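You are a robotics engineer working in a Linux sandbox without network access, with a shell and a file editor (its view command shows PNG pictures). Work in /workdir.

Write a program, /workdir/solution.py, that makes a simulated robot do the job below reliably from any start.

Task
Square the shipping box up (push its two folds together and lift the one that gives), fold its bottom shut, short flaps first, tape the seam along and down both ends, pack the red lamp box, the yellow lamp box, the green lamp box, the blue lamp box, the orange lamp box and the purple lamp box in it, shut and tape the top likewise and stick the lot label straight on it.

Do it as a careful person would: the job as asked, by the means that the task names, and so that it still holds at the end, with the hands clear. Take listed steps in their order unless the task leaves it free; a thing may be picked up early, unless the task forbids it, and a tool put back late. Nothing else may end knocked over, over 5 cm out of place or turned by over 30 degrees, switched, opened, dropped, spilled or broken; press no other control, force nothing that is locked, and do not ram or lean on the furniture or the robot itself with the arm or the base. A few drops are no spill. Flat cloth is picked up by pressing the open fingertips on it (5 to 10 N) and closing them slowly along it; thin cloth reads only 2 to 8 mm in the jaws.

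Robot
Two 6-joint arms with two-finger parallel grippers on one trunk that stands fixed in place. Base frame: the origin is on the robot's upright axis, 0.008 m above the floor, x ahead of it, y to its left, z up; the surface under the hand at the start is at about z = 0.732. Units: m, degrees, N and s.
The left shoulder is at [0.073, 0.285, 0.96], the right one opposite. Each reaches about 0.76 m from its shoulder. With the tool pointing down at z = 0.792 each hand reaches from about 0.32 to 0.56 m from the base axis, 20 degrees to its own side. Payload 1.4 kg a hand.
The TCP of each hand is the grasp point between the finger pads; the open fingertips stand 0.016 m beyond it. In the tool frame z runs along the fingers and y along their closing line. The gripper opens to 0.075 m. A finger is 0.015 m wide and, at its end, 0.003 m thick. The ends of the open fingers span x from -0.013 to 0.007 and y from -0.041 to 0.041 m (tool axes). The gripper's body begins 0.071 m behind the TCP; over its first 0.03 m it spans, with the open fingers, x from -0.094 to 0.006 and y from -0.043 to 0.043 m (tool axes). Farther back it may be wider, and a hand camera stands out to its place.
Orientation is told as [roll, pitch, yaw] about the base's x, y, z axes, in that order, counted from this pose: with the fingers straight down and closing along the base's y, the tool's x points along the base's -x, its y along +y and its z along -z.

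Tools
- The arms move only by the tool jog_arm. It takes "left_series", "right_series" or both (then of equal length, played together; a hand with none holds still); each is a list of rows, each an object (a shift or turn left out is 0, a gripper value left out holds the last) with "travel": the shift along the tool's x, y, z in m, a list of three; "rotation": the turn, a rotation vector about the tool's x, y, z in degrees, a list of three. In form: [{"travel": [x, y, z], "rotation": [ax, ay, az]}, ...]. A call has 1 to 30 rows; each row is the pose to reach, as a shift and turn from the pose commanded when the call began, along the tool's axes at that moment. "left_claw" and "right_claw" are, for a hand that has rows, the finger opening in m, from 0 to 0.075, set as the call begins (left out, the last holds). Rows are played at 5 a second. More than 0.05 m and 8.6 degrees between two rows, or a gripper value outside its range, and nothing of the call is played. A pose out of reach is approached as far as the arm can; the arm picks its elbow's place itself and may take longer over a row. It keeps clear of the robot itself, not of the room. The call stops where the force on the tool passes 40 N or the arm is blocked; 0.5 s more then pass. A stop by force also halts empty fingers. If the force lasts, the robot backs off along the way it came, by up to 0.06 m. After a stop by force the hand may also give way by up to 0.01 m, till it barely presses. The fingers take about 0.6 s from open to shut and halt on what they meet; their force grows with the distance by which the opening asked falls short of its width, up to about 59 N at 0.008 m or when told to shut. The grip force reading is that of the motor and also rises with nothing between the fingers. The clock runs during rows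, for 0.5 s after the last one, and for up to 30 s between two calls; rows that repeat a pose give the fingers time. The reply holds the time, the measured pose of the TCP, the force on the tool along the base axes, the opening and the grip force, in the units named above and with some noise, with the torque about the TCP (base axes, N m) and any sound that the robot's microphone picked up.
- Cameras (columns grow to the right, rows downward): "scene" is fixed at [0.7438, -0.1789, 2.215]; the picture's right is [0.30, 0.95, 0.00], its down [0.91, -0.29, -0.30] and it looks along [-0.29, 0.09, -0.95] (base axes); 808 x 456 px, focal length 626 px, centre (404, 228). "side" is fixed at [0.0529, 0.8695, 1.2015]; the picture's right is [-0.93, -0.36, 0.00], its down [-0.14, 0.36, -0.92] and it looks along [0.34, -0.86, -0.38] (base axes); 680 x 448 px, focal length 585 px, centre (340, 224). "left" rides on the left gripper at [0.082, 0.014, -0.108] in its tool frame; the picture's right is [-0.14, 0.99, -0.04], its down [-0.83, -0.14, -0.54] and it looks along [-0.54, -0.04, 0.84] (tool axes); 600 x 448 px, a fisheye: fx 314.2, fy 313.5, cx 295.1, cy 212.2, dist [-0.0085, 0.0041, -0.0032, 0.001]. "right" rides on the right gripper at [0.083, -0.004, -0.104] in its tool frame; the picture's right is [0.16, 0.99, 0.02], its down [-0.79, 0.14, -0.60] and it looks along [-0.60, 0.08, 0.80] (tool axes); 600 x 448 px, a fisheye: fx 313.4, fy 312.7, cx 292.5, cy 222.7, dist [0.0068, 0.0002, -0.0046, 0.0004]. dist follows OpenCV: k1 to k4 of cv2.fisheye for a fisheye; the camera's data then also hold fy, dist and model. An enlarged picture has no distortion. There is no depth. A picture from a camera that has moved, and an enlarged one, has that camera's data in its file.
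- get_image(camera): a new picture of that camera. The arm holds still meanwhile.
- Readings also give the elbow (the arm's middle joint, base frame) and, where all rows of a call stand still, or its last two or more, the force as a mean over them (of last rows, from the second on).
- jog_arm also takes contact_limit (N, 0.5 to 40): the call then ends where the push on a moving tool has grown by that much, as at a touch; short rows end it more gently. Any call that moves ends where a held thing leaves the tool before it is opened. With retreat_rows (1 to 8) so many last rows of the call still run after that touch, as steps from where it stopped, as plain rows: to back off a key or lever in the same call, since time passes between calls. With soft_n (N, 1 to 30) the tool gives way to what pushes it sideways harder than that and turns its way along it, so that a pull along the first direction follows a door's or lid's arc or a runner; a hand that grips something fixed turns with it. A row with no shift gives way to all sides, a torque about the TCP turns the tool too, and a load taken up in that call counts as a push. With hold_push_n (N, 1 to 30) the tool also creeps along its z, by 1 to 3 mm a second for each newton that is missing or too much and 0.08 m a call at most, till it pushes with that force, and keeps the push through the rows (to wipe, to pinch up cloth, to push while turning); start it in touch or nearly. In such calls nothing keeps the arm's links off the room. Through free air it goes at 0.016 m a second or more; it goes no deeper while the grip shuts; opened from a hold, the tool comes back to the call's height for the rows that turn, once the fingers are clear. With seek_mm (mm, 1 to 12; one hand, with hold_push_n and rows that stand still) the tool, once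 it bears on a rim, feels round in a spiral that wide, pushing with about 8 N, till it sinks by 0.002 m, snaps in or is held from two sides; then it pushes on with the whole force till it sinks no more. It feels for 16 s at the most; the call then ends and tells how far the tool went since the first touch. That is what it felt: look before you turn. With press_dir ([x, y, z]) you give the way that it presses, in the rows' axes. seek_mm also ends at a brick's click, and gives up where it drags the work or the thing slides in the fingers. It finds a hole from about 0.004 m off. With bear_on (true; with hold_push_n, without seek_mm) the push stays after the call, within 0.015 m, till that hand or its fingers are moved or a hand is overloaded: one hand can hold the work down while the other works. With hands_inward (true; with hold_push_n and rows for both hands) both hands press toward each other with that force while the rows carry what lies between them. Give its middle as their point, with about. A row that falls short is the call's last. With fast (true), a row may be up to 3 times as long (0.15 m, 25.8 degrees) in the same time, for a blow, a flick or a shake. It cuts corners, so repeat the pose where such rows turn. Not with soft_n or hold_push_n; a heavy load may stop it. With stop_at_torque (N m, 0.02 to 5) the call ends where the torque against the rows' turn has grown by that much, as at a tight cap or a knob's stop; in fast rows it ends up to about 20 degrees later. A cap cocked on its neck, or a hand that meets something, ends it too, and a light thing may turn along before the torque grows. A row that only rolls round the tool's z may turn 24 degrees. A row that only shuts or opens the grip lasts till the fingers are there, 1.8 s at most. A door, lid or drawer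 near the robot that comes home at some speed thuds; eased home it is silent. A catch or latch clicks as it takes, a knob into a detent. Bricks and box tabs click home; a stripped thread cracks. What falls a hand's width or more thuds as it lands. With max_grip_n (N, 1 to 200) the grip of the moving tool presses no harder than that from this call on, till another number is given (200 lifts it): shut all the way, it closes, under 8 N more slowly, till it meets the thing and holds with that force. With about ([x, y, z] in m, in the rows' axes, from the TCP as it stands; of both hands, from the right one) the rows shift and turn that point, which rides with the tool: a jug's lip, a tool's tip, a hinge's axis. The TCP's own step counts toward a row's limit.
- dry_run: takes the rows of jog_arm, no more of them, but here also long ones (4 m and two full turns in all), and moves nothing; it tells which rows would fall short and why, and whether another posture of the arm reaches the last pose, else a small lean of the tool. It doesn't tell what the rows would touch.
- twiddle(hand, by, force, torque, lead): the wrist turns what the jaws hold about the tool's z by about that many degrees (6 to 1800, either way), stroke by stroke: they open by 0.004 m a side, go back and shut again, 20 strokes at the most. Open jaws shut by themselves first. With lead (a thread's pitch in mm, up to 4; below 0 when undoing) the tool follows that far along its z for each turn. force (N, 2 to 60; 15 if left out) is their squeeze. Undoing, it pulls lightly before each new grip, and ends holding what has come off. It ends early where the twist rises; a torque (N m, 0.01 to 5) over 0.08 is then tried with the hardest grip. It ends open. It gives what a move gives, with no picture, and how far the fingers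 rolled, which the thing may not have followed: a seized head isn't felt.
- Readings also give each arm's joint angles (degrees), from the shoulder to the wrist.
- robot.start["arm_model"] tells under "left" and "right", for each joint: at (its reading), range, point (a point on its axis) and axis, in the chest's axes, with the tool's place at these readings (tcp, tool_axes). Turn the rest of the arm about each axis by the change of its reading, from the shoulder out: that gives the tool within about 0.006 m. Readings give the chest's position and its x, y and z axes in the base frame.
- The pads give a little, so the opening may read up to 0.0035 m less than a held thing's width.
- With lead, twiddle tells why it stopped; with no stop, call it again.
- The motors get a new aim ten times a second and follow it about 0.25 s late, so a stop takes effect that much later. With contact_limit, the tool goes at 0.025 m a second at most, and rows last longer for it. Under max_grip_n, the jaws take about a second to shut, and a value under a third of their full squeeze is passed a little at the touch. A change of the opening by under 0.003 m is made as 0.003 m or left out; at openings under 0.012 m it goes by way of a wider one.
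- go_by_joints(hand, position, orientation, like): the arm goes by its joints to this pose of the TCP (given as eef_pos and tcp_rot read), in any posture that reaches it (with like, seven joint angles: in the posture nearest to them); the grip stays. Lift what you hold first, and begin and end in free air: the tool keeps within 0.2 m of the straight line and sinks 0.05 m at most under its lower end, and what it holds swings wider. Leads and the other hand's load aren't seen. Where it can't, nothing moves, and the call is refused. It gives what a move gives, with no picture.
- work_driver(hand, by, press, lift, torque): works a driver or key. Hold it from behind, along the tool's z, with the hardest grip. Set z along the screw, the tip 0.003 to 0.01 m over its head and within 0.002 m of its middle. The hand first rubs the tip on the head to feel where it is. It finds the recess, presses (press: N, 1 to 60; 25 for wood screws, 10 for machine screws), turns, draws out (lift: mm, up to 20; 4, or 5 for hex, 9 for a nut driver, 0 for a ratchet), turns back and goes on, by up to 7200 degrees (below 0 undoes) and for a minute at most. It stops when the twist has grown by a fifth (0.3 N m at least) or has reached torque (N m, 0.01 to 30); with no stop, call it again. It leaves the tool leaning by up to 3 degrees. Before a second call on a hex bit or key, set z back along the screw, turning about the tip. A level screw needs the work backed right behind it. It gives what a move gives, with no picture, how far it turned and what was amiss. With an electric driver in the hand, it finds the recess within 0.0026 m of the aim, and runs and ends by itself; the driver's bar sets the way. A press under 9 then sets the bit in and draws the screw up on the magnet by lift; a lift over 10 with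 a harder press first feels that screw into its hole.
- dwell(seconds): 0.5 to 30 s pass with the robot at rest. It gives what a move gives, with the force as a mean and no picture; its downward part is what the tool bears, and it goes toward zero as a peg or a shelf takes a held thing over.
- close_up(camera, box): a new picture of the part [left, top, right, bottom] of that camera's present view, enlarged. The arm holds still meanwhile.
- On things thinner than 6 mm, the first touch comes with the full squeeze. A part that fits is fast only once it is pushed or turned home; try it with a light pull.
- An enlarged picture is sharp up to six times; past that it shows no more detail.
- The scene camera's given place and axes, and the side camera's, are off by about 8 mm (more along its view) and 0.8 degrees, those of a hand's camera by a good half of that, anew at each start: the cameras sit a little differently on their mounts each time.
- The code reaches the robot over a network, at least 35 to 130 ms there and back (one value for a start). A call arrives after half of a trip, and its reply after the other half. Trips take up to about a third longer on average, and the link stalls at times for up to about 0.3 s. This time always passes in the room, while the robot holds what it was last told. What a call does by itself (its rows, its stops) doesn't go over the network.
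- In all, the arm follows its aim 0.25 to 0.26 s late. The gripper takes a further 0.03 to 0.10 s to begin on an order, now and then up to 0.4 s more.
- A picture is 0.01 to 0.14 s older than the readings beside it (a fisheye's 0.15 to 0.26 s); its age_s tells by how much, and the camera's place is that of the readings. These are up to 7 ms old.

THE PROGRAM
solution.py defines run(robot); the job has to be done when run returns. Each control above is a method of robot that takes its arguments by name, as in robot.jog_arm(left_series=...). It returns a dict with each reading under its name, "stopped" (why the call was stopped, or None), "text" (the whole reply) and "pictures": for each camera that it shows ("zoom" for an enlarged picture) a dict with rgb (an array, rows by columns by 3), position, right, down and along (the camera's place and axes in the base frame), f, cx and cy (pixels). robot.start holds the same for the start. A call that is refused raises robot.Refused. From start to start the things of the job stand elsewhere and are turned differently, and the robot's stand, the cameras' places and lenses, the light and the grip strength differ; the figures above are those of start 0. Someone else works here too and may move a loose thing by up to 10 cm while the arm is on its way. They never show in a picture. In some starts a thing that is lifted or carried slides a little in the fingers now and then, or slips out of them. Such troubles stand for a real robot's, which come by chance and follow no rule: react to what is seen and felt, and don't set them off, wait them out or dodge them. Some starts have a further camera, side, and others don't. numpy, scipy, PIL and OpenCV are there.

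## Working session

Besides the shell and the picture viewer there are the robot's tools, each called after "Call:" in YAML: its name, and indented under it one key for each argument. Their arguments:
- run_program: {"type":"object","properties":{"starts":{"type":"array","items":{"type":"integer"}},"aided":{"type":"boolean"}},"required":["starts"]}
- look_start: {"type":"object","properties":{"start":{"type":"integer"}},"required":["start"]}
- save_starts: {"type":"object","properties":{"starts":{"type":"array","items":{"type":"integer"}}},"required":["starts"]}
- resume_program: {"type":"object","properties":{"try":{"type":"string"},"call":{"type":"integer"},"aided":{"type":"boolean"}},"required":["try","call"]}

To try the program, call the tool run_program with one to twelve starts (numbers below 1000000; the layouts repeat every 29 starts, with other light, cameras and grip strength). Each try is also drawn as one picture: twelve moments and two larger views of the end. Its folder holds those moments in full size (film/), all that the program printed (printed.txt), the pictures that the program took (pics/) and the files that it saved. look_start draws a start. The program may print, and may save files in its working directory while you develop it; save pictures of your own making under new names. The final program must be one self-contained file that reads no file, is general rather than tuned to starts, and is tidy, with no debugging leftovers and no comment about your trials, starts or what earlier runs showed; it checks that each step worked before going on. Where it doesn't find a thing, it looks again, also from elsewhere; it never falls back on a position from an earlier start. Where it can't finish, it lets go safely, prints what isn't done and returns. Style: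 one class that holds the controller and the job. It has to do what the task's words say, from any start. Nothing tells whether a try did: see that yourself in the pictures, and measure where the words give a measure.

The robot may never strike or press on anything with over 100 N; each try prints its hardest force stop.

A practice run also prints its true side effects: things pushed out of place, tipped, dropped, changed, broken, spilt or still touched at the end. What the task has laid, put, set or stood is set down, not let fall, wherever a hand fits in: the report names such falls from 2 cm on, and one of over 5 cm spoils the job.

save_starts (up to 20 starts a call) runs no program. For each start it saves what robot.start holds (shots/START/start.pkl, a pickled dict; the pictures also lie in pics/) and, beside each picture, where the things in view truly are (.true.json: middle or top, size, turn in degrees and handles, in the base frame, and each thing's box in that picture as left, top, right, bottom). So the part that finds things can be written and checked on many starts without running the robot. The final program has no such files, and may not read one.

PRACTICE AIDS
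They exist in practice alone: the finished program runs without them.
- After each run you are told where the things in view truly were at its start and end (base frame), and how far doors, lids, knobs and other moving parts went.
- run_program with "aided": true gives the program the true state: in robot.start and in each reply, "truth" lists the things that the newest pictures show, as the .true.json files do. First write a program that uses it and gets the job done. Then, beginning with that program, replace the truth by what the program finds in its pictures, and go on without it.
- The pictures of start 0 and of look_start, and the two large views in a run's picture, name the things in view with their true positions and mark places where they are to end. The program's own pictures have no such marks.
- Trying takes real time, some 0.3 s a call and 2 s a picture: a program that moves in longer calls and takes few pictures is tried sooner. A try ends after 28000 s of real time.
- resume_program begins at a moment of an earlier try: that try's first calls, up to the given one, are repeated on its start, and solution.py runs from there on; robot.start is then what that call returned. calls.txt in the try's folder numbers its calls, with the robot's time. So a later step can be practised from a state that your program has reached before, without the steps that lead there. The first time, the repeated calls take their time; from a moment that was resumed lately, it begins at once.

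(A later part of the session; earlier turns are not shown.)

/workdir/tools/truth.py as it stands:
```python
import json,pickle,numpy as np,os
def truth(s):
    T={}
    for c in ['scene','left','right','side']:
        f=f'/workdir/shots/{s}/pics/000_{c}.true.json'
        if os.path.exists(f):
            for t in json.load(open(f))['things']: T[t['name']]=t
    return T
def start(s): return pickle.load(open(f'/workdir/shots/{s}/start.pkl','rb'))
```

View /workdir/view/a.png

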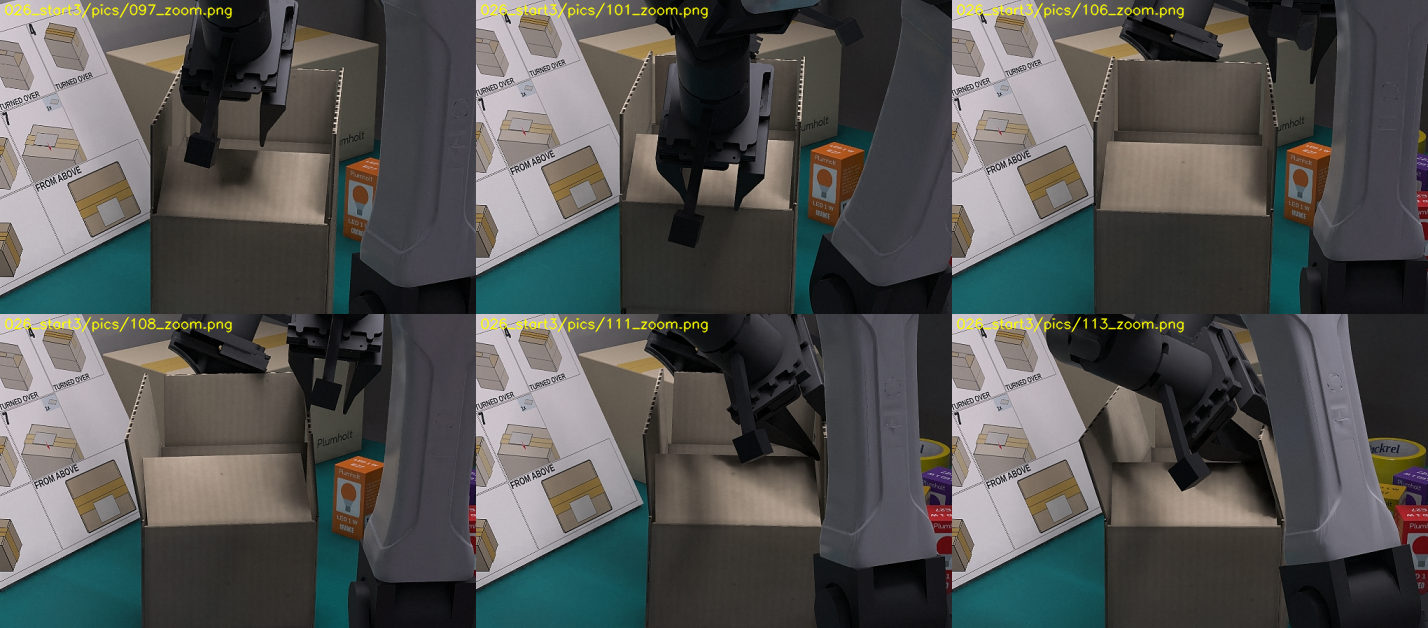

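```bash
cd /workdir && cat exp/lib0.py && ls exp tools runs | head -100
```

```text
import numpy as np, cv2, pickle, time
from scipy.spatial.transform import Rotation as Rot
np.set_printoptions(precision=4,suppress=True,linewidth=170)
_f=open('out.txt','w') if __name__!='lib0' else None
def P(*a): print(*a,file=_f,flush=True)
DOWN=np.diag([-1.,1,-1])
def rv(v,deg=True): return Rot.from_rotvec(np.asarray(v,float),degrees=deg).as_matrix()
def tov(R): return Rot.from_matrix(R).as_rotvec(degrees=True)
def rpy(r,p,y): return Rot.from_euler('xyz',[r,p,y],degrees=True).as_matrix()@DOWN
def torpy(R): return Rot.from_matrix(R@DOWN).as_euler('xyz',degrees=True)
def unit(v): v=np.asarray(v,float); return v/np.linalg.norm(v)
def V(*a): return np.array(a,float)
def frame(z,y):
    z=unit(z); y=np.asarray(y,float); y=unit(y-z*(y@z)); return np.stack([np.cross(y,z),y,z],1)
def sang(a,b,n): return np.degrees(np.arctan2(np.cross(a,b)@n,a@b-(a@n)*(b@n)))
class Arm:
    def __init__(s,m,chest=(0,0,0.96)):
        I=[0,1,3,4,5,6]; c=np.array(chest)
        s.q0=np.array(m['at'])[I]; s.rng=np.array(m['range'])[I]
        s.P=np.array(m['point'])[I]+c; s.A=np.array([unit(m['axis'][i]) for i in I])
        s.p0=np.array(m['tcp'])+c
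        s.R0=Rot.from_matrix(np.array(m['tool_axes']).T).as_matrix()
        s.W0=s.P[5]+s.A[5]*((s.P[4]-s.P[5])@s.A[5])
        s.w=s.R0.T@(s.W0-s.p0)
        n=s.A[1]; f=lambda v:v-n*(v@n)
        s.l1=np.linalg.norm(f(s.P[2]-s.P[1])); s.l2=np.linalg.norm(f(s.P[3]-s.P[2])); s.l3=np.linalg.norm(f(s.W0-s.P[3]))
        s.e0=np.cross(n,[0,0,1]); s.l0=(s.P[1]-s.P[0])@s.e0
        s.sign=np.array([s.A[0][2],1,1,1,np.sign(s.A[4]@np.cross(n,s.W0-s.P[3])),np.sign(s.A[5]@s.R0[:,2])])
        s.g0=s.geo(s.p0,s.R0)[0]
    def fk(s,q,pts=False):
        R=np.eye(3);t=np.zeros(3);out=[];ax=[]
        for P,A,d in zip(s.P,s.A,np.asarray(q)-s.q0):
            out.append(R@P+t); ax.append(R@A)
            r=rv(A*d); t=R@(P-r@P)+t; R=R@r
        if pts: return R@s.p0+t,R@s.R0,np.array(out),np.array(ax)
        return R@s.p0+t,R@s.R0
    def geo(s,p,R):
        W=p+R@s.w; d=W-s.P[0]; az=np.arctan2(d[1],d[0]); e=V(np.cos(az),np.sin(az),0); n=V(-e[1],e[0],0)
        z=R[:,2]; u=unit(z-n*(z@n)); a5=np.cross(n,u)
        K=W-s.l3*u; r=(K-s.P[0])@e-s.l0; h=K[2]-s.P[1][2]; D=np.hypot(r,h)
        slack=s.l1+s.l2-D; D=min(D,s.l1+s.l2-1e-6); D=max(D,0.02)
        b=np.arccos(np.clip((s.l1**2+D*D-s.l2**2)/(2*s.l1*D),-1,1)); c=np.arccos(np.clip((s.l2**2+D*D-s.l1**2)/(2*s.l2*D),-1,1))
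        el=np.arctan2(h,r); p1=-(el+b); p2=-(el-c); p3=np.arctan2(-u[2],u@e)
        return np.r_[np.degrees([az,p1,p2-p1,p3-p2]),sang(u,z,a5),sang(a5,R[:,0],z)],slack
    def ik(s,p,R):
        g,slack=s.geo(np.asarray(p,float),R)
        mid=s.rng.mean(1); q=(s.q0+s.sign*(g-s.g0)-mid+180)%360-180+mid
        return q,min((q-s.rng[:,0]).min(),(s.rng[:,1]-q).min(),slack*1000)
class Bot:
    def __init__(s,robot,model=None):
        s.robot=robot; s.r=robot.start; s.n=0
        s.model=s.r.get('arm_model') or model; s.truth={t['name']:t for t in s.r.get('truth',[])}; s.cams=dict(s.r['pictures'])
        s.arm={h:Arm(s.model[h]) for h in('left','right')}
        s.log=[]; s.n0=0
        if 'left_eef_pos' in s.r: s.cmd={h:s.pose(h) for h in s.arm}
    def pose(s,h): return np.array(s.r[h+'_eef_pos']),rpy(*s.r[h+'_tcp_rot'])
    def q(s,h): return np.array(s.r[h+'_joint angles'])[[0,1,3,4,5,6]]
    def call(s,name,**k):
        r=getattr(s.robot,name)(**k); s.n+=1
        if 'left_eef_pos' in r: s.r=r
        if 'truth' in r: s.truth={t['name']:t for t in r['truth']}
        s.log.append((name,k,{a:b for a,b in r.items() if a!='pictures'},dict(s.cmd)))
        return r
    def show(s,tag='',hands=('left','right')):
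        for h in hands:
            p,R=s.pose(h);c,C=s.cmd[h]
            P(f'[{s.n}] {tag} {h[0]} p',p,'err mm',np.round((p-c)*1000,1),'deg',np.round(tov(R@C.T),1),'F',s.r[h+'_ft_force'],'w',s.r[h+'_gripper_width'],s.r['stopped'] or '')
    def pic(s,cam): return s.call('get_image',camera=cam)['pictures'][cam]
    def zoom(s,cam,X,size,info=None):
        if cam not in s.cams: s.cams[cam]=s.pic(cam)
        p=s.cams[cam]; d=np.asarray(X)-p['position']; z=d@p['along']
        u=p['cx']+p['f']*(d@p['right'])/z; v=p['cy']+p['f']*(d@p['down'])/z; a=p['f']*size/z/2
        W,H=2*p['cx'],2*p['cy']; a=min(a,H/2); b=a*W/H; u=np.clip(u,b,W-b); v=np.clip(v,a,H-a)
        return s.call('close_up',camera=cam,box=[int(u-b),int(v-a),int(u+b),int(v+a)])['pictures']['zoom']
    def move(s,step=0.03,turn=7,claw={},opt={},**ways):
        """ways: hand -> list of (p,R) way poses (equal counts)"""
        ways={h:([w] if isinstance(w,tuple) else list(w)) for h,w in ways.items()}
        rows={h:[] for h in ways}; last={h:s.cmd[h] for h in ways}
        for k in range(len(next(iter(ways.values())))):
            n=1
            for h in ways:
                p,R=ways[h][k]; n=max(n,np.ceil(np.linalg.norm(p-last[h][0])/step-1e-6),np.ceil(np.linalg.norm(tov(R@last[h][1].T))/turn-1e-6))
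            for h in ways:
                p,R=ways[h][k]; p=np.asarray(p,float); a,A=last[h]; w=tov(R@A.T)
                rows[h]+=[(a+(p-a)*t,rv(w*t)@A) for t in np.arange(1,n+1)/n]; last[h]=(p,R)
        for h in rows:
            m=[s.arm[h].ik(*x) for x in rows[h]]; i=np.argmin([x[1] for x in m])
            if m[i][1]<0: P('!! out of reach',h,i,len(m),m[i][0].round(0),round(m[i][1],1))
        N=len(next(iter(rows.values())))
        for i in range(0,N,30):
            k=dict(opt)
            for h in rows:
                a,A=s.cmd[h]
                k[h+'_series']=[{'travel':(A.T@(p-a)).tolist(),'rotation':tov(A.T@R).tolist()} for p,R in rows[h][i:i+30]]
                if h in claw: k[h+'_claw']=claw[h]
                s.cmd[h]=rows[h][i:i+30][-1]
            r=s.call('jog_arm',**k)
            if r['stopped']:
                P('STOP',r['stopped'])
                for h in rows: s.cmd[h]=s.pose(h)
                break
        return r
    def grip(s,h,w,n=3,**opt): return s.move(claw={h:w},opt=opt,**{h:[s.cmd[h]]*n})
    def goj(s,h,p,R):
        q,m=s.arm[h].ik(p,R)
        if m<0: P('!! goj out of reach',h,q,m)
        s.cmd[h]=(np.asarray(p,float),R)
        return s.call('go_by_joints',hand=h,position=list(map(float,p)),orientation=torpy(R).tolist(),like=np.insert(q,2,0).tolist())
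    def save(s): pickle.dump(dict(n0=s.n0,log=s.log,cmd=s.cmd,model=s.model),open('log.pkl','wb'))
    def tr(s,*keys):
        o=[]
        for n,t in s.truth.items():
            if n=='shipping box' or any(k in n for k in keys): o.append(f"{n}: {t.get('centre')} yaw {t.get('yaw')} tilt {t.get('tilt')} {t.get('handles','')}")
            elif 'now' in t: o.append(n[13:].replace(' flap','')+f" {t['now']}")
        P('   truth:','; '.join(o))
    def push(s,h,p,R,F,at=None):
        """command that leaves the tool at (p,R) while it exerts F (at the point at)"""
        a=s.arm[h]; q,m=a.ik(p,R)
        if m<0: P('!! push out of reach',h,q.round(0),m)
        p0,R0,Pt,A=a.fk(q,True); at=p if at is None else at
        tau=np.array([A[i]@np.cross(at-Pt[i],F) for i in range(6)])
        return a.fk(q+np.degrees(tau/KP))
KP=V(80,80,80,10,10,10)
Z=V(0,0,1);X=V(1,0,0);Y=V(0,1,0)
def tip(p,R): return (p-0.016*R[:,2],R)
def project(p,X):
    X=np.asarray(X,float); d=X-p['position']
    x,y,z=d@p['right'],d@p['down'],d@p['along']
    if p.get('model')=='fisheye':
        r=np.hypot(x,y)+1e-12; th=np.arctan2(r,z); k=p['dist']
        td=th*(1+k[0]*th**2+k[1]*th**4+k[2]*th**6+k[3]*th**8)
        return np.stack([p['cx']+p['f']*td*x/r,p['cy']+p['fy']*td*y/r],-1)
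    return np.stack([p['cx']+p['f']*x/z,p['cy']+p['f']*y/z],-1)
def hzoom(b,h,Xs,a=40):
    p=b.pic(h)
    for x in Xs:
        u,v=project(p,x); u=np.clip(u,a*4/3,600-a*4/3); v=np.clip(v,a,448-a)
        b.call('close_up',camera=h,box=[int(u-a*4/3),int(v-a),int(u+a*4/3),int(v+a)])
def tp(b,h): p,R=b.pose(h); return p+0.016*R[:,2]
def cs(t,e1,e2): return np.cos(np.radians(t))*e1+np.sin(np.radians(t))*e2
def short(b):
    t=b.truth; s=t.get('shipping box',{})
    P(f'  [{b.n}]',s.get('centre'),s.get('yaw'),s.get('tilt'),'th',[v['now'] for k,v in t.items() if 'wall' in k][:2],' '.join(k[13]+k.split()[3][0]+'='+str(v['now']) for k,v in sorted(t.items()) if 'flap' in k))
ROLL=V(0.166,-0.030,0); COM=V(0.05,0.01,0)
def gunR(mot,lean):
    gx=-cs(lean,Z,mot); gz=np.cross(Z,mot); return np.stack([gx,np.cross(gz,gx),gz],1)
class Gun:
    def __init__(s,b,beta,G,W=4.0): s.b=b; s.T=rv(Y*-beta)@frame(-Z,Y); s.G=G; s.W=W
    def cmd(s,roller,Rg,F=V(0,0,0)):
        a=s.b.arm['left']; p=roller+Rg@(s.G-ROLL); R=Rg@s.T; q,m=a.ik(p,R)
        if m<0: P('!! gun out of reach',q.round(0),m)
        _,_,Pt,A=a.fk(q,True); c=roller+Rg@(COM-ROLL)
        tau=np.array([A[i]@(np.cross(roller-Pt[i],F)+np.cross(c-Pt[i],s.W*Z)) for i in range(6)])
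        return a.fk(q+np.degrees(tau/KP))
    def now(s):
        p,R=s.b.pose('left'); Rg=R@s.T.T; return p-Rg@(s.G-ROLL),Rg
def seg(a,b,r0,r1=None,n=None):
    a,b=np.asarray(a,float),np.asarray(b,float); r1=r0 if r1 is None else r1
    n=n or int(np.ceil(np.linalg.norm(b-a)/max(0.008,min(r0,r1))))+1
    return np.c_[np.linspace(a,b,n),np.linspace(r0,r1,n)]
def hand_balls(w):
    B=[seg((-.044,0,-.17),(-.044,0,-.10),.031),seg((.088,0,-.113),(.088,0,-.113),.02,n=1),seg((-.02,0,-.125),(.07,0,-.115),.008)]
    for s in(-1,1):
        y=lambda t:s*(w/2+t)
        B+=[seg((.003,y(.0015),.014),(.003,y(.02),-.066),.002),seg((-.006,y(.0015),.014),(-.048,y(.012),-.037),.002),seg((-.048,y(.012),-.037),(-.092,y(.012),-.058),.003),
            seg((.003,y(.0015),.014),(.003,y(.0015),-.066),.002),seg((-.006,y(.0015),.014),(-.048,y(.0015),-.037),.002),
            seg((0,y(.016),-.063),(-.089,y(.016),-.063),.006),seg((-.004,s*.033,-.08),(-.084,s*.033,-.08),.01)]
    B+=[seg((x,-.033,-.08),(x,.033,-.08),.01) for x in(-.004,-.044,-.084)]
    return np.vstack(B)
def place(B,p,R): return np.c_[B[:,:3]@R.T+p,B[:,3]]
def arm_balls(a,q,w):
    p,R,Pt,A=a.fk(q,True); W=p+R@a.w; n=A[1]
    J=[x-n*((x-W)@n) for x in Pt[1:4]]; f=unit(J[2]-J[1]); up=np.cross(f,n); out=np.cross(unit(W-J[2]),n)
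    return np.vstack([seg(J[0],J[1],.045),seg(J[1]+.05*up,J[2],.04,.037),seg(J[2],W,.037),seg(W,W+.055*out,.033),place(hand_balls(w),p,R)])
GUNB=np.vstack([seg((-.115,0,0),(-.01,0,0),.016),seg((.166,-.03,-.018),(.166,-.03,.018),.0125),seg((.154,-.006,-.025),(.154,-.006,.025),.003)]+[seg((.059+.04*np.cos(t),.029+.04*np.sin(t),-.015),(.059+.04*np.cos(t),.029+.04*np.sin(t),.015),.0155) for t in np.arange(16)*np.pi/8])
def gap(A,B): return (np.linalg.norm(A[:,None,:3]-B[None,:,:3],axis=2)-A[:,3,None]-B[None,:,3]).min()
def boxgap(A,c,R,half):
    d=np.abs((A[:,:3]-c)@R)-half; return (np.linalg.norm(np.maximum(d,0),axis=1)+np.minimum(d.max(1),0)-A[:,3]).min()
def jway(b,h,p,R):
    a=b.arm[h]; q0,q1=a.ik(*b.cmd[h])[0],a.ik(p,R)[0]; n=int(np.abs(q1-q0).max()/4)+2
    return [a.fk(q) for q in np.linspace(q0,q1,n)[1:-1]]+[(p,R)]
def reach(b,h,p,R,m=6):
    a=b.arm[h]; best=None
    for d in range(0,60,2):
        W=p+R@a.w-a.P[0]; n=unit(np.cross(W,Z)); x=tip(p,rv(n*d)@R); g=a.ik(*x)[1]
        if g>=m: return x
        if best is None or g>best[0]: best=(g,x)
    return best[1]
exp:
e1.py
e10.py
e11.py
e12.py
e13.py
e14.py
e15.py
e2.py
e3.py
e4.py
e5.py
e6.py
e7.py
e8.py
e9.py
lib0.py

runs:
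003_start0
004_start5
005_start0
006_start12
007_start28
008_start28
009_start28
010_start28
011_start13
011_start28
011_start3
012_start28
013_start3
014_start28
015_start28
016_start28
017_start28
018_start3
019_start3
020_start3
021_start3
022_start3
023_start3
024_start3
025_start3
026_start3

tools:
cam.py
draw.py
dry.py
last.sh
mk.py
mont.py
truth.py
```

```bash
cd /workdir && cat exp/e15.py && cat tools/mk.py tools/dry.py tools/last.sh
```

```text
def run(robot):
    b=Bot(robot); T=0.733
    yaw=-56; u=cs(yaw,X,Y); a=np.cross(Z,u); c=V(0.406,0.056,T+0.1835)
    def B(x,y,z): return c+x*u+y*a+z*Z
    global EXTRA; EXTRA=lambda pose:([],[(B(0,0,-0.09),rv(Z*yaw),V(.114,.079,.093))])
    def look(): b.zoom('side',c,0.3); short(b)
    def arc(K,inw,al,r=0.05): return K+r*cs(al,Z,inw)-0.004*cs(al+90,Z,inw)
    RL=frame(-cs(40,Z,-u),a); RR=rv(u*20)@frame(-cs(20,Z,u),-u)
    # backstop left, fold right
    b.move(left=[tip(B(-0.13,0,0.04),RL),tip(B(-0.12,0,-0.012),RL)],right=[tip(B(0.14,0,0.06),RR)]*2,step=0.015,claw={'right':0})
    b.move(right=[tip(arc(B(0.11,0,0),-u,x,0.055),RR) for x in(0,20,40,60,80,100)],step=0.012); look()
    b.move(right=[tip(arc(B(0.11,0.02,0),-u,97,0.04),RR)])
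    # straddle front flap
    w=0.03; b.grip('left',w,1)
    def st(y,z,t): R=rv(u*-t)@frame(-cs(22,Z,-u),a); return tip(B(-0.062,y,z)-(w/2)*R[:,1],R)
    b.move(left=[tip(B(-0.14,0,0.05),RL),tip(B(-0.13,-0.03,0.1),frame(-cs(20,Z,-u),a)),st(-0.062,0.095,0)],step=0.02); look()
    b.move(left=[st(-0.062,-0.003,0)],step=0.012); look()
    b.move(left=[st(-0.07,-0.003,x) for x in(15,35)],step=0.012,turn=5); look()
    b.move(left=[st(-0.07,-0.003,55)],step=0.012,turn=5); look(); b.show()
    b.save()
import sys,pickle,glob,numpy as np
src=open('/workdir/exp/lib0.py').read()
if len(sys.argv)>2:
    d=glob.glob(f'/workdir/runs/{sys.argv[2]}*')[0]; D=pickle.load(open(d+'/log.pkl','rb'))
    n0=D.get('n0',0); n=int(sys.argv[3]) if len(sys.argv)>3 else n0+len(D['log'])
    cmd=D['log'][n-n0-1][3]
    src+=f"\nMODEL={D['model']!r}\nCMD={ {h:(np.asarray(c[0]).tolist(),c[1].tolist()) for h,c in cmd.items()}!r}\n"
    src+=f"""_B=Bot
class Bot(_B):
    def __init__(s,robot):
        _B.__init__(s,robot,MODEL); s.n=s.n0={n}
        s.cmd={{h:(np.array(c[0]),np.array(c[1])) for h,c in CMD.items()}}
"""
    print(d,n)
open('/workdir/solution.py','w').write(src+open(f'/workdir/exp/{sys.argv[1]}.py').read())
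"""dry.py start [every]: runs solution.py against a kinematic stand-in; prints gaps, draws view/a.png"""
import sys,os,runpy,numpy as np,cv2; sys.path[:0]=['/workdir/tools','/workdir/exp']
from lib0 import *; import truth as T, draw
s=int(sys.argv[1]); S=T.start(s); tr=T.truth(s); S['truth']=list(tr.values())
os.makedirs('/tmp/dry',exist_ok=True); os.chdir('/tmp/dry')
G=runpy.run_path('/workdir/solution.py')
A={h:Arm(S['arm_model'][h]) for h in('left','right')}
lamps=[(V(*t['centre']),rv(Z*t['yaw']),V(*t['size'])/2) for n,t in tr.items() if 'lamp' in n]
class Fake:
    Refused=RuntimeError
    def __init__(s):
        s.pose={h:(V(*S[h+'_eef_pos']),rpy(*S[h+'_tcp_rot'])) for h in A}; s.w={h:.075 for h in A}; s.n=0; s.fr=[]
        if 'CMD' in G: s.pose={h:(np.array(c[0]),np.array(c[1])) for h,c in G['CMD'].items()}
        s.start=s.rep()
    def rep(s):
        r=dict(S); r['stopped']=None; r['text']=''
        for h in A: r[h+'_eef_pos']=s.pose[h][0]; r[h+'_tcp_rot']=torpy(s.pose[h][1]); r[h+'_gripper_width']=s.w[h]; r[h+'_joint angles']=np.insert(A[h].ik(*s.pose[h])[0],2,0)
        r['pictures']=dict(S['pictures'],zoom=S['pictures']['scene']); return r
    def jog_arm(s,**k):
        s.n+=1; P0=dict(s.pose); N=max(len(k.get(h+'_series',[])) for h in A); worst=np.full(4,999.)
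        for h in A: s.w[h]=k.get(h+'_claw',s.w[h])
        for i in range(N):
            for h in A:
                if h+'_series' in k: x=k[h+'_series'][i]; s.pose[h]=(P0[h][0]+P0[h][1]@x['travel'],P0[h][1]@rv(x['rotation']))
            Q={h:A[h].ik(*s.pose[h]) for h in A}; B=[arm_balls(A[h],Q[h][0],s.w[h]) for h in A]
            worst=np.minimum(worst,[gap(*B)*1000,min(boxgap(np.vstack(B),*l) for l in lamps)*1000,Q['left'][1],Q['right'][1]])
        print(s.n,'arms %.0f lamps %.0f margin %.0f %.0f'%tuple(worst),Q['left'][0].round(),Q['right'][0].round())
        s.fr.append((s.n,B,dict(s.pose)))
        return s.rep()
    def go_by_joints(s,hand,position,orientation,like=None): s.n+=1; s.pose[hand]=(V(*position),rpy(*orientation)); return s.rep()
    def __getattr__(s,n):
        def f(**k): s.n+=1; return s.rep()
        return f
F=Fake(); G['run'](F)
if len(sys.argv)>2:
    ex=G['run'].__globals__.get('EXTRA',lambda pose:([],[])); ims=[]
    for n,B,pose in F.fr:
        if str(n) in sys.argv[2].split(','):
            e,bx=ex(pose); ims.append(np.vstack([draw.view(B+e,lamps+bx,az,el,txt=str(n)) for az,el in[(0,89),(10,15)]]))
    cv2.imwrite('/workdir/view/a.png',np.hstack(ims))
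#!/bin/bash
# usage: last.sh cols scale [pattern]
cd /workdir; d=$(ls -d runs/* | tail -1); echo $d; cat $d/out.txt 2>/dev/null | cut -c1-330
python3 tools/mont.py view/a.png ${1:-3} ${2:-0.8} $(ls $d/pics/*${3}*.png | grep -v /000_)
```

View /workdir/start0/pics/000_scene.png

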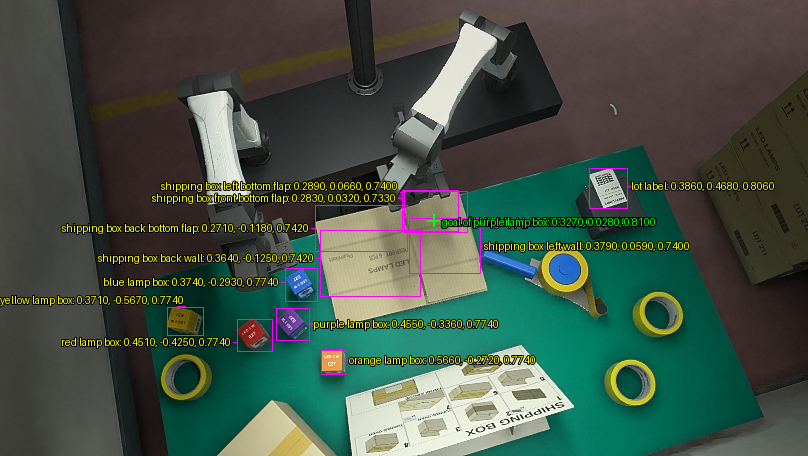

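View /workdir/start0/pics/000_side.png

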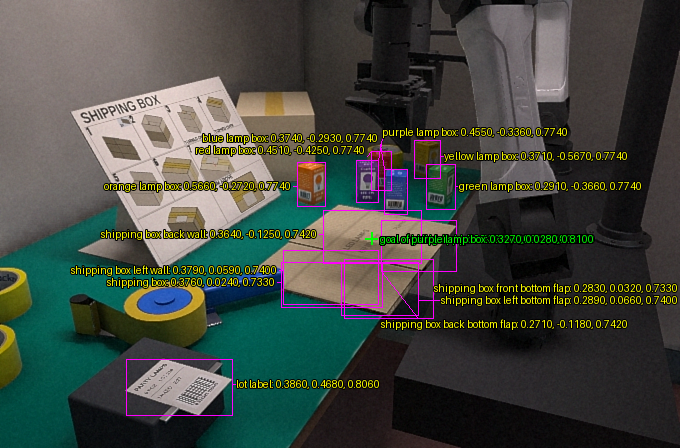

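```bash
cd /workdir && cat exp/e7.py exp/e12.py exp/e13.py exp/e14.py; cat start0/pics/000_scene.true.json 2>/dev/null | head -c 3000; ls start0/pics
```

```text
def run(robot):
    b=Bot(robot)
    t=b.truth['shipping box inside']; yaw=t['yaw']; u=cs(yaw,X,Y); a=np.cross(Z,u)
    c=V(*t['top'])+0.049*a; c[2]=b.truth['red lamp box']['foot_top_z'][0]
    def ori(tilt,lean=8): return rv(u*lean)@rv(a*tilt)@frame(-Z,-u)
    def look(): b.zoom('side',c+0.1*Z+0.05*u,0.4); short(b)
    L=c-0.125*u; Rr=c+0.272*u
    b.move(left=tip(L+0.15*Z,ori(-22)),right=tip(Rr+0.15*Z,ori(3,15)),claw={'left':0,'right':0})
    b.move(left=tip(L-0.008*Z,ori(-22)),right=tip(Rr-0.008*Z,ori(3)),step=0.015)
    zl,zr=tp(b,'left')[2],tp(b,'right')[2]; P(c,zl,zr)
    L=c-0.111*u; L[2]=zl; Rr[2]=zr+0.008; goal=Rr.copy()
    for i in range(4):
        b.move(left=b.push('left',*tip(L,ori(-22)),-4*Z+2*u,L),right=tip(goal,ori(3)),step=0.005)
        e=Rr[2]-tp(b,'right')[2]; P('servo',e); goal[2]+=0.7*e
        if abs(e)<0.001: break
    def hold(L,Rr,tl,tr,f,lean,down=3):
        d=unit(Rr-L); return b.push('left',*tip(L,ori(-tl,lean[0])),f*d-down*Z,L),b.push('right',*tip(Rr,ori(tr,lean[1])),-f*d,Rr)
    def play(W,**k): b.move(left=[w[0] for w in W],right=[w[1] for w in W],**k); D=np.linalg.norm(tp(b,'left')-tp(b,'right')); P(b.n,round(D,4),tp(b,'left'),tp(b,'right'),b.r['left_ft_force'],b.r['right_ft_force']); return D
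    Rr=L+0.372*u; Rr[2]=zr+0.008
    play([hold(L,Rr,22,3,5,(8,8))],step=0.006)
    L,Rr=tp(b,'left'),tp(b,'right'); D0=np.linalg.norm(Rr-L); u=unit((Rr-L)*[1,1,0]); Rr=L+D0*cs(9,u,Z)
    D0=play([hold(L,Rr,28,15,6,(8,15))],step=0.008,turn=3)
    for f in [9,12,15,18,21,24,27]:
        D=play([hold(L,Rr,28,15,f,(8,15))],step=0.008,turn=3)
        if D<D0-0.006: break
        D0=D
    P('gave at',f); look()
    H=L+0.223*u+0.003*Z
    def W(th,ph): return hold(H+0.222*cs(180-ph,u,Z)-0.003*Z,H+0.149*cs(th,u,Z),np.interp(ph,[0,15],[28,40]),np.interp(th,[25,90],[15,45]),np.interp(th,[25,60],[6,3]),(np.interp(ph,[0,45],[8,20]),np.interp(th,[25,90],[15,25])),3 if ph==0 else 0)
    for ths in [(25,30,40,50),(60,70,80,88)]: play([W(t,0) for t in ths],step=0.01,turn=4); look()
    for phs in [(5,10,20),(30,40),(30,20,10,0)]: play([W(88,p) for p in phs],step=0.01,turn=4); look()
    b.move(left=tip(L-0.02*u+0.03*Z,ori(-28)),right=tip(H+0.15*Z+0.06*u,ori(45,25)),step=0.01); look()
    b.save()
def run(robot):
    b=Bot(robot); T=0.733
    L=V(0.4657,0.175,0.7294); u=unit(V(0.4815,-0.1902,0.7294)-L); a=np.cross(Z,u)
    def ori(tilt,lean,u=u): return rv(u*lean)@rv(np.cross(Z,u)*tilt)@frame(-Z,-u)
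    def hold(L,Rr,tl,tr,f,lean,down=3):
        d=unit(Rr-L); return b.push('left',*tip(L,ori(-tl,lean[0])),f*d-down*Z,L),b.push('right',*tip(Rr,ori(tr,lean[1])),-f*d,Rr)
    def play(W,**k): b.move(left=[w[0] for w in W],right=[w[1] for w in W],**k); D=np.linalg.norm(tp(b,'left')-tp(b,'right')); P(b.n,round(D,4),tp(b,'left'),tp(b,'right'),b.r['left_ft_force'],b.r['right_ft_force']); return D
    def look(): b.zoom('side',V(0.44,0.03,0.87),0.4); short(b)
    H=L+0.223*u+0.003*Z
    def W(th,ph): return hold(H+0.222*cs(180-ph,u,Z)-0.003*Z,H+0.149*cs(th,u,Z),np.interp(ph,[0,15,40,55],[28,40,40,45]),np.interp(th,[25,90],[15,45])+np.interp(ph,[40,60],[0,5]),np.interp(th,[25,60],[6,3]),(np.interp(ph,[0,45],[8,20]),np.interp(th,[25,90],[15,25])),3 if ph==0 else 0)
    for phs in [(45,50),(55,)]: play([W(88,p) for p in phs],step=0.01,turn=4); look()
    b.call('dwell',seconds=6); look()
    for phs in [(50,40,30,20,10,0)]: play([W(88,p) for p in phs],step=0.01,turn=4); look()
    b.move(left=tip(L-0.02*u+0.03*Z,ori(-28,8)),right=tip(H+0.15*Z+0.06*u,ori(45,25)),step=0.01); look()
    b.call('dwell',seconds=6); look()
    b.save()
def run(robot):
    b=Bot(robot); T=0.733
    yaw=-88; u=cs(yaw,X,Y); a=np.cross(Z,u); K=V(0.472,0.0565,0.888)-0.0555*a   # crease of the upper flap
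    def hand(K,yaw,pitch,back=0.028,skew=12,side=0.0):
        u=cs(yaw,X,Y); a=np.cross(Z,u); d=cs(-pitch,a,Z)
        return tip(K-back*d+side*u,frame(cs(skew,d,u),np.cross(u,d)))
    def look(): b.zoom('side',V(0.44,0.03,0.87),0.4); short(b)
    l,r=b.cmd['left'],b.cmd['right']
    b.move(left=[(l[0]+V(0,0.03,0.2),l[1])],right=[(V(0.33,-0.3,0.95),rpy(0,-10,0))],claw={'left':0.05})
    b.move(left=jway(b,'left',*hand(K+0.08*Z,yaw,25,0.1)))
    b.move(left=[hand(K-0.075*a,yaw,15)]); look()
    b.move(left=[hand(K,yaw,15)],step=0.015); look()
    b.grip('left',0); look()
    yaw2=-55; a2=np.cross(Z,cs(yaw2,X,Y)); E=V(0.42,0.03,T)-0.075*a2
    def Kof(phi): return E+0.239*cs(phi+38.9,-a2,Z)
    b.move(left=[hand(K+0.07*Z,yaw,55),hand(Kof(48)+0.03*Z,yaw2,95)],step=0.012,turn=6); look()
    b.move(left=[hand(Kof(p),yaw2,np.interp(p,[55,90],[95,90])) for p in(60,70)],step=0.01,turn=5); look(); b.move(left=[hand(Kof(p),yaw2,90) for p in(80,90)],step=0.01,turn=5); look()
    b.grip('left',0.04); b.move(left=[hand(Kof(90),yaw2,90,0.11)]); look()
    b.save()
def run(robot):
    b=Bot(robot); T=0.733
    yaw=-59; u=cs(yaw,X,Y); a=np.cross(Z,u); c=V(0.440,0.027,T+0.1835)
    def look(): b.zoom('side',c,0.3); short(b)
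    b.goj('left',V(0.38,0.16,1.06),rpy(0,-30,-25))
    def sf(h,ang,r=0.05):
        s=1 if h=='right' else -1; p=c+s*0.112*u+r*cs(ang,Z,-s*u)-0.004*cs(ang+90,Z,-s*u)
        t=np.interp(ang,[0,90],[15,15])
        if h=='left': return reach(b,h,p,frame(-cs(t+25,Z,-u),a))
        return reach(b,h,p,rv(u*20)@frame(-cs(t,Z,u),-u))
    b.move(left=sf('left',-30,0.11),right=sf('right',-30,0.07),claw={'left':0.04,'right':0})
    def both(angs): b.move(left=[sf('left',x) for x in angs],right=[sf('right',x) for x in angs],step=0.012)
    both([-20,0,20,40]); look()
    both([60,80,100]); look()
    b.call('dwell',seconds=4)
    both([80,60,40,20]); look()
    b.call('dwell',seconds=10); look()
    both([40,60,80,100,120,135]); look()
    b.call('dwell',seconds=4)
    both([120,100,80,60,40]); look()
    b.call('dwell',seconds=10); look()
    b.save()
000_left.json
000_left.png
000_right.json
000_right.png
000_scene.json
000_scene.png
000_side.json
000_side.png
```

```bash
cd /workdir && for r in 023 024 025 026; do echo == $r; cut -c1-220 runs/${r}_start3/out.txt; done; python3 -c "
import sys; sys.path[:0]=['tools']
import truth as T
for k,v in T.truth(3).items(): print(k,{a:b for a,b in v.items() if a not in('name','box')})
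"
```

```text
== 023
!! out of reach right 8 9 [  9.  63.  14. 107.  48. -29.] -46.9
!! out of reach right 0 18 [ 10.  64.  14. 106.  48. -28.] -42.7
  [59] [0.372, -0.01, 0.864] -54.0 90 th [61.4, 61.4] bb=-3.8 fb=-8.0 lb=20.1 rb=12.3
  [62] [0.361, -0.015, 0.864] -49.0 90 th [61.1, 61.1] bb=-3.7 fb=-2.0 lb=8.6 rb=2.4
  [64] [0.361, -0.015, 0.864] -49.0 90 th [61.1, 61.1] bb=-3.7 fb=-2.0 lb=8.6 rb=2.4
  [66] [0.368, -0.005, 0.863] -45.0 89 th [49.3, 49.3] bb=-7.7 fb=-12.7 lb=20.9 rb=9.6
  [69] [0.36, -0.023, 0.864] -42.0 90 th [60.3, 60.3] bb=-3.7 fb=-2.0 lb=8.5 rb=1.5
  [71] [0.36, -0.023, 0.864] -42.0 90 th [60.3, 60.3] bb=-3.7 fb=-2.0 lb=8.5 rb=1.5
== 024
  [59] [0.372, -0.023, 0.864] -55.0 90 th [87.0, 87.0] bb=0.5 fb=0.0 lb=14.0 rb=8.7
  [61] [0.374, -0.023, 0.864] -55.0 90 th [87.1, 87.1] bb=0.5 fb=-0.4 lb=68.6 rb=11.2
  [64] [0.359, -0.01, 0.864] -56.0 90 th [88.7, 88.7] bb=0.5 fb=-0.5 lb=38.5 rb=1.5
  [66] [0.359, -0.01, 0.864] -56.0 90 th [88.7, 88.7] bb=0.5 fb=-0.5 lb=38.5 rb=1.5
  [68] [0.357, -0.002, 0.864] -55.0 90 th [88.0, 88.0] bb=0.5 fb=-0.5 lb=99.6 rb=4.6
  [71] [0.341, 0.015, 0.864] -56.0 90 th [88.7, 88.7] bb=0.5 fb=-0.5 lb=57.2 rb=1.5
  [73] [0.341, 0.015, 0.864] -56.0 90 th [88.7, 88.7] bb=0.5 fb=-0.5 lb=57.2 rb=1.5
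== 025
  [78] [0.327, 0.036, 0.864] -56.0 90 th [88.3, 91.7] bb=0.5 fb=-0.5 lb=57.1 rb=5.4 rt=-0.0
  [80] [0.326, 0.041, 0.864] -56.0 90 th [86.7, 93.3] bb=0.5 fb=-0.5 lb=57.1 rb=-0.5 rt=-0.0
  [82] [0.321, 0.046, 0.864] -57.0 90 th [86.7, 86.7] bb=0.5 fb=-0.5 lb=57.1 rb=1.3
  [85] [0.333, 0.054, 0.864] -55.0 90 th [86.8, 86.8] bb=0.5 fb=-0.2 ft=-0.5 lb=57.1 rb=1.3
  [87] [0.364, 0.072, 0.864] -51.0 90 th [87.0, 87.0] bb=0.5 fb=0.2 ft=-0.5 lb=57.1 rb=1.3
  [89] [0.386, 0.086, 0.864] -49.0 90 th [87.4, 87.4] bb=0.5 fb=0.7 ft=-0.6 lb=57.1 rb=1.3
== 026
  [77] [0.338, 0.021, 0.864] -55.0 90 th [88.8, 88.8] bb=0.5 fb=-0.5 lb=57.2 lt=0.2 rb=4.0
  [81] [0.334, 0.036, 0.864] -52.0 90 th [88.5, 91.5] bb=0.5 fb=-0.5 lb=57.1 rb=1.5 rt=-0.0
  [83] [0.348, 0.021, 0.864] -52.0 90 th [98.8, 81.2] bb=-10.4 fb=6.3 lb=57.3 rb=1.4 rt=-0.0
  [85] [0.322, 0.009, 0.863] -53.0 88 th [96.2, 83.8] bb=-5.7 fb=4.7 lb=57.0 rb=1.5
  [87] [0.32, 0.015, 0.864] -60.0 90 th [100.6, 100.6] bb=-17.3 fb=17.7 lb=62.7 rb=-0.9
[87]  l p [0.319  0.0605 0.9662] err mm [  6.1 -14.7  31.9] deg [-5.7 -2.8  1.1] F [-1.3, -3.1, 10.4] w 0.0309 
[87]  r p [ 0.4689 -0.0053  0.9345] err mm [ 8.5 -7.2  4.8] deg [-0.5 -1.8 -0.6] F [-2.2, -2.5, -0.5] w 0.0 
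shipping box {'centre': [0.472, 0.069, 0.735], 'size': [0.22, 0.111, 0.004], 'yaw': -88.0, 'tilt': 0, 'foot_top_z': [0.733, 0.736]}
red lamp box {'centre': [0.316, -0.224, 0.777], 'size': [0.046, 0.046, 0.088], 'yaw': 42.0, 'tilt': 0, 'foot_top_z': [0.733, 0.821]}
shipping box inside {'top': [0.423, 0.068, 0.811], 'size': [0.208, 0.138], 'yaw': -88.0}
yellow lamp box {'centre': [0.383, -0.257, 0.777], 'size': [0.046, 0.046, 0.088], 'yaw': -160.0, 'tilt': 0, 'foot_top_z': [0.733, 0.821]}
green lamp box {'centre': [0.384, -0.418, 0.777], 'size': [0.046, 0.046, 0.088], 'yaw': -133.0, 'tilt': 0, 'foot_top_z': [0.733, 0.821]}
blue lamp box {'centre': [0.371, -0.509, 0.777], 'size': [0.046, 0.046, 0.088], 'yaw': 38.0, 'tilt': 0, 'foot_top_z': [0.733, 0.821]}
orange lamp box {'centre': [0.493, -0.281, 0.777], 'size': [0.046, 0.046, 0.088], 'yaw': 177.0, 'tilt': 0, 'foot_top_z': [0.733, 0.821]}
purple lamp box {'centre': [0.378, -0.332, 0.777], 'size': [0.046, 0.046, 0.088], 'yaw': -2.0, 'tilt': 0, 'foot_top_z': [0.733, 0.821]}
lot label {'centre': [0.499, 0.501, 0.808], 'size': [0.06, 0.09, 0.0], 'yaw': -67.0, 'tilt': 0, 'foot_top_z': [0.807, 0.809]}
shipping box front bottom flap {'centre': [0.379, 0.066, 0.735], 'handles': [[0.348, 0.101, 0.735]], 'moves': 'turns', 'axis': [-0.03, 1.0, 0.0], 'pivot': [0.417, 0.067, 0.735], 'now': 0.0, 'shut_open': [90.0, 0.0]}
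shipping box back bottom flap {'centre': [0.383, -0.083, 0.744], 'handles': [[0.354, -0.12, 0.744]], 'moves': 'turns', 'axis': [0.03, -1.0, 0.0], 'pivot': [0.421, -0.082, 0.744], 'now': 0.0, 'shut_open': [90.0, 0.0]}
shipping box left bottom flap {'centre': [0.382, 0.102, 0.741], 'handles': [[0.352, 0.077, 0.742]], 'moves': 'turns', 'axis': [0.03, -1.0, 0.03], 'pivot': [0.42, 0.103, 0.741], 'now': 0.0, 'shut_open': [90.0, 0.0]}
shipping box back wall {'centre': [0.477, -0.081, 0.744], 'moves': 'turns', 'axis': [-1.0, -0.03, 0.0], 'pivot': [0.48, -0.191, 0.742], 'now': 178.0, 'shut_open': [90.0, 0.0]}
shipping box left wall {'centre': [0.471, 0.104, 0.741], 'moves': 'turns', 'axis': [-1.0, -0.03, 0.0], 'pivot': [0.474, 0.029, 0.742], 'now': 2.0, 'shut_open': [90.0, 0.0]}
shipping box back top flap {'centre': [0.57, -0.078, 0.744], 'handles': [[0.6, -0.077, 0.744]], 'moves': 'turns', 'axis': [-0.03, 1.0, 0.0], 'pivot': [0.532, -0.079, 0.744], 'now': 0.0, 'shut_open': [90.0, 0.0]}
shipping box left top flap {'centre': [0.561, 0.107, 0.741], 'handles': [[0.591, 0.107, 0.741]], 'moves': 'turns', 'axis': [-0.03, 1.0, -0.03], 'pivot': [0.523, 0.106, 0.741], 'now': 0.0, 'shut_open': [90.0, 0.0]}
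```

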